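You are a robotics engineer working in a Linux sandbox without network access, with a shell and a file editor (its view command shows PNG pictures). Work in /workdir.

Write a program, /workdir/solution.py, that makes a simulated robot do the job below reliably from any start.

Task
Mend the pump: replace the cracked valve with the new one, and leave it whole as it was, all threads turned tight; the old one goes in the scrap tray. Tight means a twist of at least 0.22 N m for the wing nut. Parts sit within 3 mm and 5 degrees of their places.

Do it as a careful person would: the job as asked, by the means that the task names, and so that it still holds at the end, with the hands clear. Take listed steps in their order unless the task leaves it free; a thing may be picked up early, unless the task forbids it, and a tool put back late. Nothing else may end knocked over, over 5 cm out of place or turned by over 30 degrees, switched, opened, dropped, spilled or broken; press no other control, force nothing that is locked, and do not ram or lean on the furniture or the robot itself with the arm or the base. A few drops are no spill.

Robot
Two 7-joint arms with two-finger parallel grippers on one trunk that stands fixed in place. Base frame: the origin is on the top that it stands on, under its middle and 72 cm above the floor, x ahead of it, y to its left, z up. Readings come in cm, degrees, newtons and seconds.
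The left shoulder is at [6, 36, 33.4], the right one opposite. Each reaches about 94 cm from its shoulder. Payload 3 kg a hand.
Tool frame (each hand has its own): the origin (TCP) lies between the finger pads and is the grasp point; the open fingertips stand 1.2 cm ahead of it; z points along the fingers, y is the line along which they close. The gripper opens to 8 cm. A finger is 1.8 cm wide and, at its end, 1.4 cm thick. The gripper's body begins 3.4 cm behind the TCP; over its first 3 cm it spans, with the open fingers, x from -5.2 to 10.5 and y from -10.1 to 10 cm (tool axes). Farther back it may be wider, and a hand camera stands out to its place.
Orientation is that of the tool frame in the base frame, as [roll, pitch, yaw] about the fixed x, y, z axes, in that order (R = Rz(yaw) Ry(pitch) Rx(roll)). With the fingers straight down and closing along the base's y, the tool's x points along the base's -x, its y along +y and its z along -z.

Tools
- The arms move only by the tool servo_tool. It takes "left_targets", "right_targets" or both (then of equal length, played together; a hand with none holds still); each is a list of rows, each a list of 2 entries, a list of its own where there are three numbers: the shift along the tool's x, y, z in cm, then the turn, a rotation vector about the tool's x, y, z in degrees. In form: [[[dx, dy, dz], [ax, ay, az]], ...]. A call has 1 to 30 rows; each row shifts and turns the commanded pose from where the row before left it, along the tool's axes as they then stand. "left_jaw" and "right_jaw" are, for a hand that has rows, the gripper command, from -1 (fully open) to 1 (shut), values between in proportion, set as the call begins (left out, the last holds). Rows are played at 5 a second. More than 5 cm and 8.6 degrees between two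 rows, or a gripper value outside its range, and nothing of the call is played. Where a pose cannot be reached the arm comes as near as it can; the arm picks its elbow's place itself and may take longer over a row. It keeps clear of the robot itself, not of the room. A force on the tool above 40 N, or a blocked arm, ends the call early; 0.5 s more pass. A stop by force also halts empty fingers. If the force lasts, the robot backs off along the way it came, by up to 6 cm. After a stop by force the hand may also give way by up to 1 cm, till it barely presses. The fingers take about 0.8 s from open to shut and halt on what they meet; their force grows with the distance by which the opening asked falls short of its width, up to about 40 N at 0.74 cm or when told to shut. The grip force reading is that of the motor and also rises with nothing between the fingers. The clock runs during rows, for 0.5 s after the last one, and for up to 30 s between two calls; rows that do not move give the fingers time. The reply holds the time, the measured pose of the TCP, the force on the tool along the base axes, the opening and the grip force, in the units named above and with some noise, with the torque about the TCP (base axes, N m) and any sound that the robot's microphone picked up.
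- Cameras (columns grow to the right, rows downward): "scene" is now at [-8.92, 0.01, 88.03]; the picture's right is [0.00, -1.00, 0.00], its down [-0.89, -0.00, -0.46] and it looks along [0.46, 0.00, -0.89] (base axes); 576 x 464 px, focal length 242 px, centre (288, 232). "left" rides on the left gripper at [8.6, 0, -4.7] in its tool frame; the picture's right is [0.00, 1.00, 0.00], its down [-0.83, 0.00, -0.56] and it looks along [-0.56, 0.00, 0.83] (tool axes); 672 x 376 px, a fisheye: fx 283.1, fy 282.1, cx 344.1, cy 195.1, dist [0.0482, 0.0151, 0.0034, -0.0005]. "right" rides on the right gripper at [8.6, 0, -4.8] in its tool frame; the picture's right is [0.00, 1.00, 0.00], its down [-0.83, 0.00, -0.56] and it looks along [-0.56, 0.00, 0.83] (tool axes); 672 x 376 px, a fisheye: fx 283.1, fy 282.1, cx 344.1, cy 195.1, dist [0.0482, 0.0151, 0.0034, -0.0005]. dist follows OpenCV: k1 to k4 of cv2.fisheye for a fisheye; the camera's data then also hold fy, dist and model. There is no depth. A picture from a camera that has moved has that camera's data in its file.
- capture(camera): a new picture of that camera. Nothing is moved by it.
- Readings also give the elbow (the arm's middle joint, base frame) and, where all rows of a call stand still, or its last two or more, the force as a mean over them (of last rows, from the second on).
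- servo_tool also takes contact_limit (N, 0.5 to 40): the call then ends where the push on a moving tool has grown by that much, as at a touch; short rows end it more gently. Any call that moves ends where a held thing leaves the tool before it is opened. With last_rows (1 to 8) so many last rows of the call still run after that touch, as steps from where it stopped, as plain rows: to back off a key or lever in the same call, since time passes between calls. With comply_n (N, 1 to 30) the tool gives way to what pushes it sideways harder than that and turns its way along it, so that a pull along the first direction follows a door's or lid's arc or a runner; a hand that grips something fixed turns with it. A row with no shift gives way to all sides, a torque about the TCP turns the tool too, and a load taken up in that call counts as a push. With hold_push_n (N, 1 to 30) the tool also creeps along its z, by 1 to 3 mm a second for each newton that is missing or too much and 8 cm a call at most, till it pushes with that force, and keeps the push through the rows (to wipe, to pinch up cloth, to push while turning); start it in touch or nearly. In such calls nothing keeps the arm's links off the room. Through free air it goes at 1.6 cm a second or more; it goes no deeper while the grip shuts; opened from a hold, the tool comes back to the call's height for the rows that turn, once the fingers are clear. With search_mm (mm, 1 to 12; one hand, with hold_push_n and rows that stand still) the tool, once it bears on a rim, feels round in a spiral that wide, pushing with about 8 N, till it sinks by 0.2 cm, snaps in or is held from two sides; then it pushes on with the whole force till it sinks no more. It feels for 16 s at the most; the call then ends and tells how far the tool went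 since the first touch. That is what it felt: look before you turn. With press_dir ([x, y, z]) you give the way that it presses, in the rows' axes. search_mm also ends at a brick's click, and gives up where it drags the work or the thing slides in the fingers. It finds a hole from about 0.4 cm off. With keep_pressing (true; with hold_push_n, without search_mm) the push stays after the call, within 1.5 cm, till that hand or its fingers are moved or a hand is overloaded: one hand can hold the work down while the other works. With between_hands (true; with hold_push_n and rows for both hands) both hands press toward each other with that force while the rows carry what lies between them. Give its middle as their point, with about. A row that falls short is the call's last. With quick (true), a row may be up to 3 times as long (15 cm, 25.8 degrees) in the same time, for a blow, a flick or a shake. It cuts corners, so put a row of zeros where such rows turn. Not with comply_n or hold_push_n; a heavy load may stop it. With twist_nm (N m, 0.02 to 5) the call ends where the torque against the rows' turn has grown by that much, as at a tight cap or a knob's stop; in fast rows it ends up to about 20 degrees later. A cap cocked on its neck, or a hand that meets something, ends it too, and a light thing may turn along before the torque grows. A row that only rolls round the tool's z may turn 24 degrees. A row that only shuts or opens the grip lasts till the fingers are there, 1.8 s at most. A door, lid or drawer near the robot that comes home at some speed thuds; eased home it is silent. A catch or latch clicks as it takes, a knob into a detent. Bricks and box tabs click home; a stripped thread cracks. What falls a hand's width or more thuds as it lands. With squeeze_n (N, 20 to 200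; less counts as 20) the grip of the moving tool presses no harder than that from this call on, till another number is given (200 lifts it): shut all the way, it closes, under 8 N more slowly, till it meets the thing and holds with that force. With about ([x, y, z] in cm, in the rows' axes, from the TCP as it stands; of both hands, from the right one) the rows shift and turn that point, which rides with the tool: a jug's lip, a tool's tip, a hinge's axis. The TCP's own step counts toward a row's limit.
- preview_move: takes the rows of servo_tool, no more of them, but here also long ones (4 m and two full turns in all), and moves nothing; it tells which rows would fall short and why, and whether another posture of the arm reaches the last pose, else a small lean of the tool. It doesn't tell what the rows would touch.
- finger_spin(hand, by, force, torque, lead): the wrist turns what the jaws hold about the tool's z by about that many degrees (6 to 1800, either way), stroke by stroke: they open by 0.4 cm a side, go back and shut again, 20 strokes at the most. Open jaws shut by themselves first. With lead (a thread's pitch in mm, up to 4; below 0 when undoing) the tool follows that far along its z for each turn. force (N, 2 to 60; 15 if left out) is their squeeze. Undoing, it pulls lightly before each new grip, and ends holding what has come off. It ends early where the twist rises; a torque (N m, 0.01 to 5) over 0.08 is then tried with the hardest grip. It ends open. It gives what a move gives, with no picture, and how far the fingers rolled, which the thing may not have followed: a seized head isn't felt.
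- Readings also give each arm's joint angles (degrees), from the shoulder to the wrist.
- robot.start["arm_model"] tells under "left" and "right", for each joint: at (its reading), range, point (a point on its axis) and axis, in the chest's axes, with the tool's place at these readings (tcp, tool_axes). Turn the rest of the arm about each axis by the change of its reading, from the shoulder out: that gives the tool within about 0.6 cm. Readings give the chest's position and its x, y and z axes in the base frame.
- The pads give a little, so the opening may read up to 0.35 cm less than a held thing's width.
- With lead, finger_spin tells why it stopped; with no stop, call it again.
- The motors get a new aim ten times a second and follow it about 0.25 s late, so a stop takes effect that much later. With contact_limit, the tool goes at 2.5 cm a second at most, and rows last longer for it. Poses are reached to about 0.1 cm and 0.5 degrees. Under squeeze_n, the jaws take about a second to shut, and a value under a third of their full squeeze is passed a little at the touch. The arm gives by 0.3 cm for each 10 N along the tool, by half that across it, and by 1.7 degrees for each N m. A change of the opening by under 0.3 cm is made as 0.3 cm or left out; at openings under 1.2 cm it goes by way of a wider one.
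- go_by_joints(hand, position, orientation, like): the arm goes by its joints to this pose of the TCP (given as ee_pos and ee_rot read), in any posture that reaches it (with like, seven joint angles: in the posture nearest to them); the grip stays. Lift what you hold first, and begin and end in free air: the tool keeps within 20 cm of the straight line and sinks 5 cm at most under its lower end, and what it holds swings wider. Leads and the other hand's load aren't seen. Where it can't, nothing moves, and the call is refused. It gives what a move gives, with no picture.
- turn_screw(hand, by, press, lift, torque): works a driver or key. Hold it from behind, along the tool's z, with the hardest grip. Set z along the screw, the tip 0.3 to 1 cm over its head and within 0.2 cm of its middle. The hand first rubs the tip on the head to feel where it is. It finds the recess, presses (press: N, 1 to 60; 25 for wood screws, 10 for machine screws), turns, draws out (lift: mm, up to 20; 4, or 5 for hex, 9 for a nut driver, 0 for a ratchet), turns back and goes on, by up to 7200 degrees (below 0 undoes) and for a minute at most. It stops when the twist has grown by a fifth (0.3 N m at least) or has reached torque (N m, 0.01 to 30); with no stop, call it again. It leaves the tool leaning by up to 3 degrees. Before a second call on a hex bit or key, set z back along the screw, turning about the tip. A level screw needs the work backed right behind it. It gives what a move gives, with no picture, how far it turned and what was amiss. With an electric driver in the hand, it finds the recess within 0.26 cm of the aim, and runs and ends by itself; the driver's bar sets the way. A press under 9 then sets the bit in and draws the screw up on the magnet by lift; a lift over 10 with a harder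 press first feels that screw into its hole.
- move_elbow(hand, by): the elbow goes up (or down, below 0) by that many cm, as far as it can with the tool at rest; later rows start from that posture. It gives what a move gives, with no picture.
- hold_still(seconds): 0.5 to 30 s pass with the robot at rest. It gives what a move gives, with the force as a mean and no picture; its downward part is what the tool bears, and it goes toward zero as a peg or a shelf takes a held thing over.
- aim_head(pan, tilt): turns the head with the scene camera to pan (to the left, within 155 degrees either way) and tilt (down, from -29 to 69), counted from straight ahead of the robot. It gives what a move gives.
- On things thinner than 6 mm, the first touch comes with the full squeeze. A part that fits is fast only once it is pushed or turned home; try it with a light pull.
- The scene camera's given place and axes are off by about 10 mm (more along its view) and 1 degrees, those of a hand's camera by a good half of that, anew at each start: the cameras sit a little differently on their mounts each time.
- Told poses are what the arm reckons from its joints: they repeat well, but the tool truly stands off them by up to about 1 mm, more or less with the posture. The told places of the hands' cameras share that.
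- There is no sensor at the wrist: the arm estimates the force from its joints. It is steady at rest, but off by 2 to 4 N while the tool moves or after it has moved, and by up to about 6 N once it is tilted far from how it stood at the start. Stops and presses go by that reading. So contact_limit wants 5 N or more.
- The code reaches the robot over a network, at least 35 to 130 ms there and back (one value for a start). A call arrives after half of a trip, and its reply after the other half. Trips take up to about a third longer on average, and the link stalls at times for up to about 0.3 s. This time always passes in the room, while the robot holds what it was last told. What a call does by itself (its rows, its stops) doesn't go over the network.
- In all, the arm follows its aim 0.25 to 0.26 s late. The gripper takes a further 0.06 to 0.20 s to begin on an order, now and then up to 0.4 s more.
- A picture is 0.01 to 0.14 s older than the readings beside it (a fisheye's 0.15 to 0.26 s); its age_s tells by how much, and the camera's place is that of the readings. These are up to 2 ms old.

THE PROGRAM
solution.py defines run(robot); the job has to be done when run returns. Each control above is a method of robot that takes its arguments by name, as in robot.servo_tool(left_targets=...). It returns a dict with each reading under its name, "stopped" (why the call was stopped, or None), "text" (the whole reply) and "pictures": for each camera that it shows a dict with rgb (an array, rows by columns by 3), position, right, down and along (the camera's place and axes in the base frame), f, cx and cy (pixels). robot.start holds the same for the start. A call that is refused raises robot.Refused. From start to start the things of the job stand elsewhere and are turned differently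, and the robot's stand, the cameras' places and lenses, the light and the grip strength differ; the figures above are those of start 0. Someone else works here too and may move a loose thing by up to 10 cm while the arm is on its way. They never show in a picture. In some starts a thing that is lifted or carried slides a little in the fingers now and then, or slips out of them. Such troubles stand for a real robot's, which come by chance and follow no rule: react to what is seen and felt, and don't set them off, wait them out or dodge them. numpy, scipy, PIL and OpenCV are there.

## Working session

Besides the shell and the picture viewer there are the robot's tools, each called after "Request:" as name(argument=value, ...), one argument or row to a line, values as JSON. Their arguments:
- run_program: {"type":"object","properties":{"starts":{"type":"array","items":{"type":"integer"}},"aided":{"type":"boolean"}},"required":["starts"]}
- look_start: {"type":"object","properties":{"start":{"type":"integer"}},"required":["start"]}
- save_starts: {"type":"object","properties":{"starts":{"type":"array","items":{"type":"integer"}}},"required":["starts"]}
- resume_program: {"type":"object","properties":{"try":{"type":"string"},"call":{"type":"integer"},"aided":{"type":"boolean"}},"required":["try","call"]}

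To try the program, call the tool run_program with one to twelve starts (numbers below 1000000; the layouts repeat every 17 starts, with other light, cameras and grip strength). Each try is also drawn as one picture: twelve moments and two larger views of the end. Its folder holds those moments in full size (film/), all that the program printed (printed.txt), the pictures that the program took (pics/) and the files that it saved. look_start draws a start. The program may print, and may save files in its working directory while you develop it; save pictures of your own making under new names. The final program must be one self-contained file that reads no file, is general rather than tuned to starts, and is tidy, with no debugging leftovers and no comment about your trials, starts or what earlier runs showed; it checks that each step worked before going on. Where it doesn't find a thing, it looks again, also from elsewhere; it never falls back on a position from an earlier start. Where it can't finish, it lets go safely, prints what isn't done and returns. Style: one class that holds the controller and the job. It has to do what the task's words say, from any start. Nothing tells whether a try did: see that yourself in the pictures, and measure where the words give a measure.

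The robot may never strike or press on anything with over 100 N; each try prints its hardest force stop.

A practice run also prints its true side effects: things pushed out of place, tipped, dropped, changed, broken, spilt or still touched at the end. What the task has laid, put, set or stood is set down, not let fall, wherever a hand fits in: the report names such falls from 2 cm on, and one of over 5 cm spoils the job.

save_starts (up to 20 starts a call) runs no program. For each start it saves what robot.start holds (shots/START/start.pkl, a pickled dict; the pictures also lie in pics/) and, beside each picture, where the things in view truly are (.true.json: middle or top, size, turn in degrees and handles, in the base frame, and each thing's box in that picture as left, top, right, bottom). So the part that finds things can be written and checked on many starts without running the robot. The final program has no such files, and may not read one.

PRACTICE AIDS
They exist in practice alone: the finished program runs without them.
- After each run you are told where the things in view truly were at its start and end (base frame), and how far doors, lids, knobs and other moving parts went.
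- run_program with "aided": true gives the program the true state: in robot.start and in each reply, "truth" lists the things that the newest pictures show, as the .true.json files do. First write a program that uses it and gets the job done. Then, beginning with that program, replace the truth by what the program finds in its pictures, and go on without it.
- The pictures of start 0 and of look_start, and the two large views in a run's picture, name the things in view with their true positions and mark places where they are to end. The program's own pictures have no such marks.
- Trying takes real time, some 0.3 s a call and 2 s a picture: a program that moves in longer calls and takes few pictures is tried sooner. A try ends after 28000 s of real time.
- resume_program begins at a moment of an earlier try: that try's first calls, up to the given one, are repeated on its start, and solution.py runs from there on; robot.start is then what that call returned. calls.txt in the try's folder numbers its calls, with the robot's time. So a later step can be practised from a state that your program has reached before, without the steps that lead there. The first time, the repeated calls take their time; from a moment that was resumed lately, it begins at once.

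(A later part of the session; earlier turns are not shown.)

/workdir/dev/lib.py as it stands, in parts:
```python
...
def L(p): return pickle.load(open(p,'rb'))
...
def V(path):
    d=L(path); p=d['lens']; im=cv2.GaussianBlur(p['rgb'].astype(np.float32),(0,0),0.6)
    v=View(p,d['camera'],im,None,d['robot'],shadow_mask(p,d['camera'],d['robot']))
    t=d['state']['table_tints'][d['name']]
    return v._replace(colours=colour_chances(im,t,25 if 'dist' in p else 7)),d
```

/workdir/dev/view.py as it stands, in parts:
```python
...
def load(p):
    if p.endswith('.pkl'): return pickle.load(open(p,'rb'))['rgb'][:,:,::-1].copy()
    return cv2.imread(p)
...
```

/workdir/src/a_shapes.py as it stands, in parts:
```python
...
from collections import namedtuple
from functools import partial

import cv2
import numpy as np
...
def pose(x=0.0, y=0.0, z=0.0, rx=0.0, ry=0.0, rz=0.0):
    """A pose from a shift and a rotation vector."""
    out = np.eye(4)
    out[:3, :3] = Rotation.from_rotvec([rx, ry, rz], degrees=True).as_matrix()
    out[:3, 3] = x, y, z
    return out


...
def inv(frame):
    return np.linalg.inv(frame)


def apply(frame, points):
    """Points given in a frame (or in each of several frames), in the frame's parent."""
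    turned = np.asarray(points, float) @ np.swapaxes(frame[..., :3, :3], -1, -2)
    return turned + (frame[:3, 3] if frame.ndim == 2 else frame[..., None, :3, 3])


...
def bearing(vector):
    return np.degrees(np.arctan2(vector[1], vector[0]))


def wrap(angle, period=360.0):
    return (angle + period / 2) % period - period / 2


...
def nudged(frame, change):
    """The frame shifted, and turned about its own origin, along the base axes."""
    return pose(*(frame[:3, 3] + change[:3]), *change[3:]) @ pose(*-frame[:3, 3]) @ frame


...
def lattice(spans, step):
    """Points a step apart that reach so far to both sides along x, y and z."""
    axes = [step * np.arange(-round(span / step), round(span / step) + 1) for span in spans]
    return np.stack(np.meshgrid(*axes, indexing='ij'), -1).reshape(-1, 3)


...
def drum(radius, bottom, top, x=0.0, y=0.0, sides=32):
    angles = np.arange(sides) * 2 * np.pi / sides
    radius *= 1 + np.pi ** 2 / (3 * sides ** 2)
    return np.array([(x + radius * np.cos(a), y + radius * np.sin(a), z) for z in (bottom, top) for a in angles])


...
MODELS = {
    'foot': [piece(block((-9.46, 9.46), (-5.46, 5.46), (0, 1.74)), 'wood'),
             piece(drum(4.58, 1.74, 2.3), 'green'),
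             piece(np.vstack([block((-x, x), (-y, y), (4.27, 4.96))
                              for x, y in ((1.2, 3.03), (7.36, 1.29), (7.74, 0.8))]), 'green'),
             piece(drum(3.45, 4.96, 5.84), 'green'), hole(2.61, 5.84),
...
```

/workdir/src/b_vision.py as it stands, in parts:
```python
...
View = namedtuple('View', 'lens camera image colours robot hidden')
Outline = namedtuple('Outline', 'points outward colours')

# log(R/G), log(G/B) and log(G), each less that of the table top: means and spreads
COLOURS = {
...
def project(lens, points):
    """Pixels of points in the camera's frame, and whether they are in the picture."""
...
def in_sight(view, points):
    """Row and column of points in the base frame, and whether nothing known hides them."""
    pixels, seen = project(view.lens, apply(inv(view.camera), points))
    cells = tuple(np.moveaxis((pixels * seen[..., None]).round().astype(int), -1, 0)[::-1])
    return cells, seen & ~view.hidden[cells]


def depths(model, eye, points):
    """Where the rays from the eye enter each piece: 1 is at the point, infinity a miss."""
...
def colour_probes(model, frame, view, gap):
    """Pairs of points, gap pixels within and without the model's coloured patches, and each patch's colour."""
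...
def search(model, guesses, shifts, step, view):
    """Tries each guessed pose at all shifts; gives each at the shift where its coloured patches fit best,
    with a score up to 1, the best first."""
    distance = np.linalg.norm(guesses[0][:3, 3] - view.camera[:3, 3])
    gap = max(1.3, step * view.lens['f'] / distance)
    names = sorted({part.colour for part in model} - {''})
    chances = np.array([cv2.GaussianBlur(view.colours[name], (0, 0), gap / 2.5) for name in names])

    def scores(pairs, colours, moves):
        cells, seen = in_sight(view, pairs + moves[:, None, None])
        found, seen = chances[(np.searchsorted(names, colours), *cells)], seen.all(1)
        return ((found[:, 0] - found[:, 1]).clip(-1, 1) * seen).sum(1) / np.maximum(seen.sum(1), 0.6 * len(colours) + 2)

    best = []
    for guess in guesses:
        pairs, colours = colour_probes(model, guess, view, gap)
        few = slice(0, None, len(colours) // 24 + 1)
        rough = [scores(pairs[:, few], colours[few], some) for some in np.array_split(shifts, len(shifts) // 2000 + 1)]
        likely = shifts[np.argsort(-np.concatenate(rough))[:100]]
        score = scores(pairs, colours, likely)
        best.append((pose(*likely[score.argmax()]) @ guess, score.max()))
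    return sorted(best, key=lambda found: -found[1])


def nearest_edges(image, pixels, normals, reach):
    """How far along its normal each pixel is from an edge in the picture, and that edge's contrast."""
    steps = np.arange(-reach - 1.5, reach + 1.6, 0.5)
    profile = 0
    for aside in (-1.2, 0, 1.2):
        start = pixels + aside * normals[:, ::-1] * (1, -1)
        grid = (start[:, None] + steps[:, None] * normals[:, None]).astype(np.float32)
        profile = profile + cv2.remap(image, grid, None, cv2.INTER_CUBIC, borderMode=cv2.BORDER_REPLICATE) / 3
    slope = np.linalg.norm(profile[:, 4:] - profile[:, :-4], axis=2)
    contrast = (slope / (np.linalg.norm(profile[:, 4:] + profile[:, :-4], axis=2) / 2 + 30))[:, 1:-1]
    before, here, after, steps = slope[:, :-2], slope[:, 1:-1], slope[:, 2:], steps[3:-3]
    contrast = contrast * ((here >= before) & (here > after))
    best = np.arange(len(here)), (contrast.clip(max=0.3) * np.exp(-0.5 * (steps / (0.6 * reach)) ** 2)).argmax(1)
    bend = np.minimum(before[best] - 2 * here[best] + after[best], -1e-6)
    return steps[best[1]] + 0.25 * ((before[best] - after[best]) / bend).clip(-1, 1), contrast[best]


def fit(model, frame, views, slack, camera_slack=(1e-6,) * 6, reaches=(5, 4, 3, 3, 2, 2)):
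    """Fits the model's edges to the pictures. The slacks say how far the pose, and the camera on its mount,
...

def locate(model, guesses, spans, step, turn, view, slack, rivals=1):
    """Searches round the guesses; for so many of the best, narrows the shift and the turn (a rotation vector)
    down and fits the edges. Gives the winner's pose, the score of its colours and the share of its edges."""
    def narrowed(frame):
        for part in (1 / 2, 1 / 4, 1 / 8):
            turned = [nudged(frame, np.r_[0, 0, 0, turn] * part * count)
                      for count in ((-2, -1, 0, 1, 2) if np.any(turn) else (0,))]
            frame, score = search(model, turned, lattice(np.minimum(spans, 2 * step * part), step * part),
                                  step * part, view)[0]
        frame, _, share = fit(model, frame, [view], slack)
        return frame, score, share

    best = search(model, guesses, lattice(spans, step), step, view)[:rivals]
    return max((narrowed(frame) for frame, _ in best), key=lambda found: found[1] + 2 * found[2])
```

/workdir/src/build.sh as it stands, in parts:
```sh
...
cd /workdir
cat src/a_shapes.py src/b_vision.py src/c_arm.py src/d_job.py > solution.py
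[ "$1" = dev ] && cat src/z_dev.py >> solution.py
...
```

View /workdir/runs/014_start13/film.png

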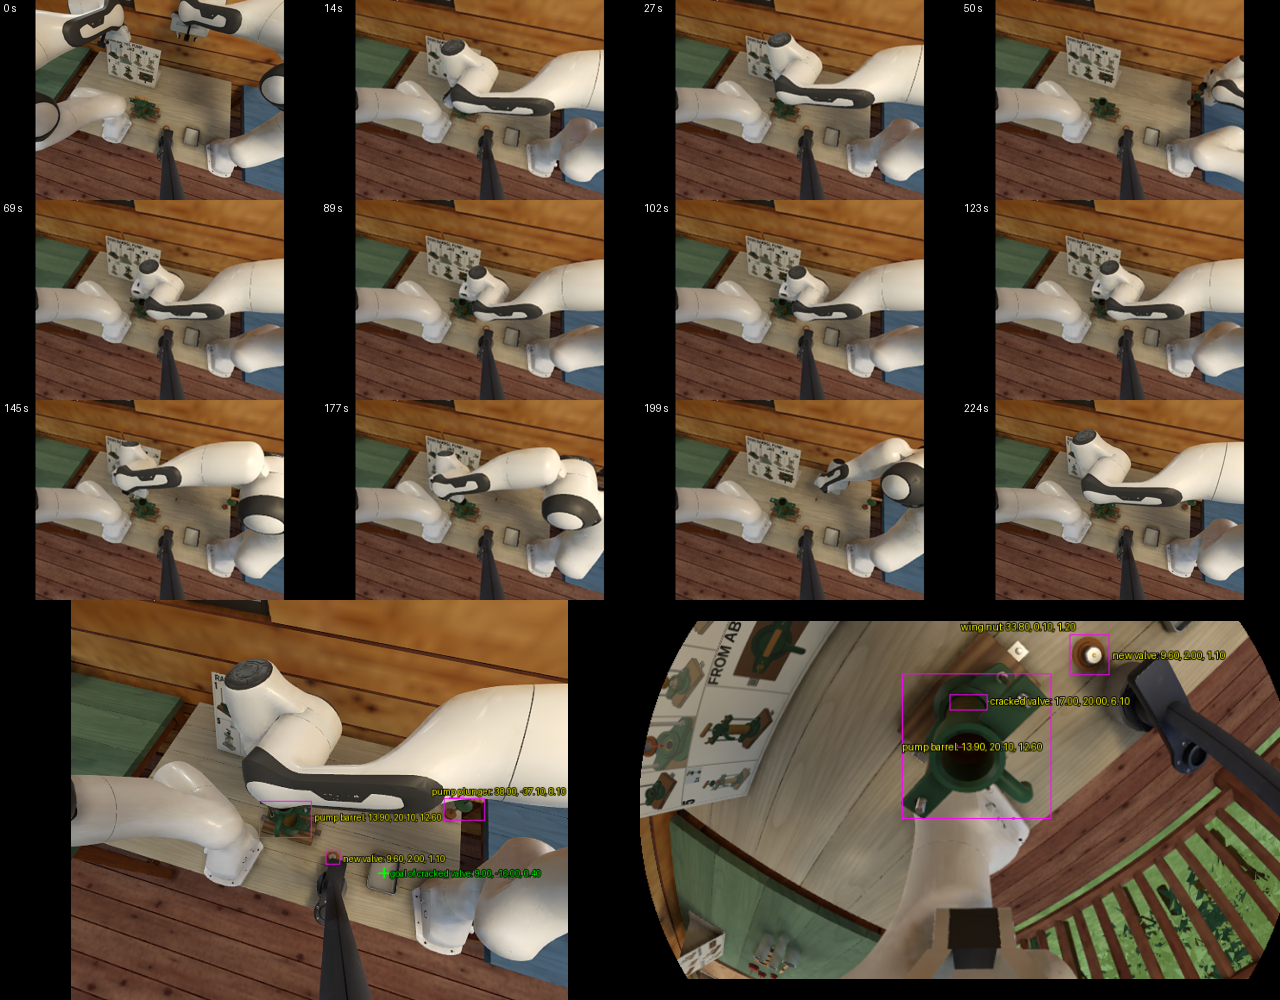

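```bash
cd /workdir; cp src/b_vision.py dev/b_vision_v1.py; python - <<'E'
import re
p='src/b_vision.py'; s=open(p).read()
old=s[s.index("    best = []\n    for guess in guesses:"):s.index("def nearest_edges")]
new='''    best = []
    for guess in guesses:
        pairs, colours = colour_probes(model, guess, view, gap)
        likely = shifts
        for probes, kept in ((6, 4000), (24, 100), (len(colours) + 1, 1)):
            if len(likely) > kept or kept == 1:
                few = slice(0, None, len(colours) // probes + 1)
                score = np.concatenate([scores(pairs[:, few], colours[few], some)
                                        for some in np.array_split(likely, len(likely) // 2000 + 1)])
                likely = likely[np.argsort(-score)[:kept]]
        best.append((pose(*likely[0]) @ guess, score.max()))
    return sorted(best, key=lambda found: -found[1])


'''
s=s.replace(old,new)
old=s[s.index("def locate("):]
new='''def locate(model, guesses, spans, step, turns, view, slack, rivals=1):
    """Searches round the guesses; for so many of the best, narrows the shift and the turns (rotation vectors)
    down and fits the edges. Gives the winner's pose, the score of its colours and the share of its edges."""
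    def narrowed(frame, score):
        for part, turn in product((1 / 2, 1 / 4, 1 / 8), turns):
            turned = [nudged(frame, np.r_[0, 0, 0, turn] * part * count) for count in (0, -1, 1, -2, 2)]
            shifts = lattice(np.minimum(spans, 2 * step * part), step * part)
            frame, score = search(model, turned, shifts, step * part, view)[0]
        frame, _, share = fit(model, frame, [view], slack)
        return Sighting(frame, score, share)

    best = search(model, guesses, lattice(spans, step), step, view)[:rivals]
    return max((narrowed(*found) for found in best), key=merit)


def merit(sighting):
    return sighting.score + 2 * sighting.share


def flap_turn(view, frame):
    """How far the new valve is turned from this frame: the cut round its flap is a dark ring, open at the hinge."""
    rings = np.array([drum(radius, 0.36, 0.36, sides=360)[:360] for radius in np.arange(1.6, 2.0, 0.04)])
    eye = (inv(frame) @ view.camera)[:3, 3]
    seen = in_sight(view, apply(frame, rings))[1].all(0) & (depths(MODELS['new valve'], eye, rings[0]).min(0) > 1)
    pixels = project(view.lens, apply(inv(view.camera) @ frame, rings))[0].astype(np.float32)
    light = cv2.remap(view.image, pixels, None, cv2.INTER_CUBIC).sum(-1) + 10
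    depth = 1 - light.min(0) / np.minimum(light[0], light[-1])
    usual = np.percentile(depth[seen], 65) if seen.any() else 0
    cut = (depth.clip(max=usual) - usual / 2) * seen
    hinge = np.abs(wrap(np.arange(360) - np.arange(360)[:, None] - 270)) < 32
    return np.argmin(hinge @ cut)
'''
s=s.replace(old,new)
s=s.replace("Outline = namedtuple('Outline', 'points outward colours')\n","Outline = namedtuple('Outline', 'points outward colours')\nSighting = namedtuple('Sighting', 'frame score share')\n")
open(p,'w').write(s)
p='src/a_shapes.py'; s=open(p).read()
s=s.replace("from functools import partial\n","from functools import partial\nfrom itertools import product\n")
open(p,'w').write(s)
E
cat > dev/t_flap.py <<'E'
exec(open('/workdir/dev/lib.py').read())
for p in sorted(glob.glob('/workdir/runs/01[34]_*/view_*.pkl')):
    d=L(p)
    if d['name']!='right': continue
    for m,f,(T,sc,sh) in d['fits'][:1]:
        if m!='new valve': continue
        v,_=V(p); T,_,sh=fit(MODELS[m],T,[v],(.3,.3,.05,.3,.3,.01)); t=[t for t in d['truth'] if t['name']==m][0]
        T=pose(*T[:3,3],rz=t['yaw']+180)
        print(p[14:],'held' if d['state']['held'] else '    ',f'z {T[2,3]:.1f} sh {sh:.2f} err',wrap(flap_turn(v,T)),'hidden dir',round(wrap(bearing((inv(T)@v.camera)[:3,3])+180-270)))
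E
python dev/t_flap.py; python -c "
import pickle;print(pickle.load(open('/workdir/shots/0/start.pkl','rb'))['arm_model']['right']['range'])"
```

```text
014_start11/view_179.pkl      z 0.0 sh 0.90 err 1.0 hidden dir 126
014_start11/view_189.pkl held z 21.9 sh 0.90 err 0.0 hidden dir 124
014_start11/view_193.pkl held z 6.8 sh 0.93 err 2.0 hidden dir 124
014_start11/view_199.pkl      z 5.0 sh 0.90 err 1.0 hidden dir 123
014_start3/view_201.pkl      z 0.0 sh 0.12 err 120.0 hidden dir -6
014_start3/view_207.pkl      z 0.1 sh 0.89 err 0.0 hidden dir -93
014_start3/view_216.pkl held z 4.2 sh 0.37 err 2.0 hidden dir -93
014_start3/view_222.pkl      z 0.1 sh 0.87 err 1.0 hidden dir -93
014_start3/view_230.pkl      z 0.1 sh 0.92 err 0.0 hidden dir 11
014_start3/view_240.pkl held z 21.9 sh 0.68 err -65.0 hidden dir 8
014_start3/view_244.pkl held z 6.9 sh 0.63 err -57.0 hidden dir 9
014_start3/view_253.pkl      z 5.1 sh 0.88 err 0.0 hidden dir 9
[[-164.0, 164.0], [-99.0, 99.0], [-164.0, 164.0], [6.0, 174.0], [-164.0, 164.0], [-33.0, 179.0], [-209.0, 119.0]]
```

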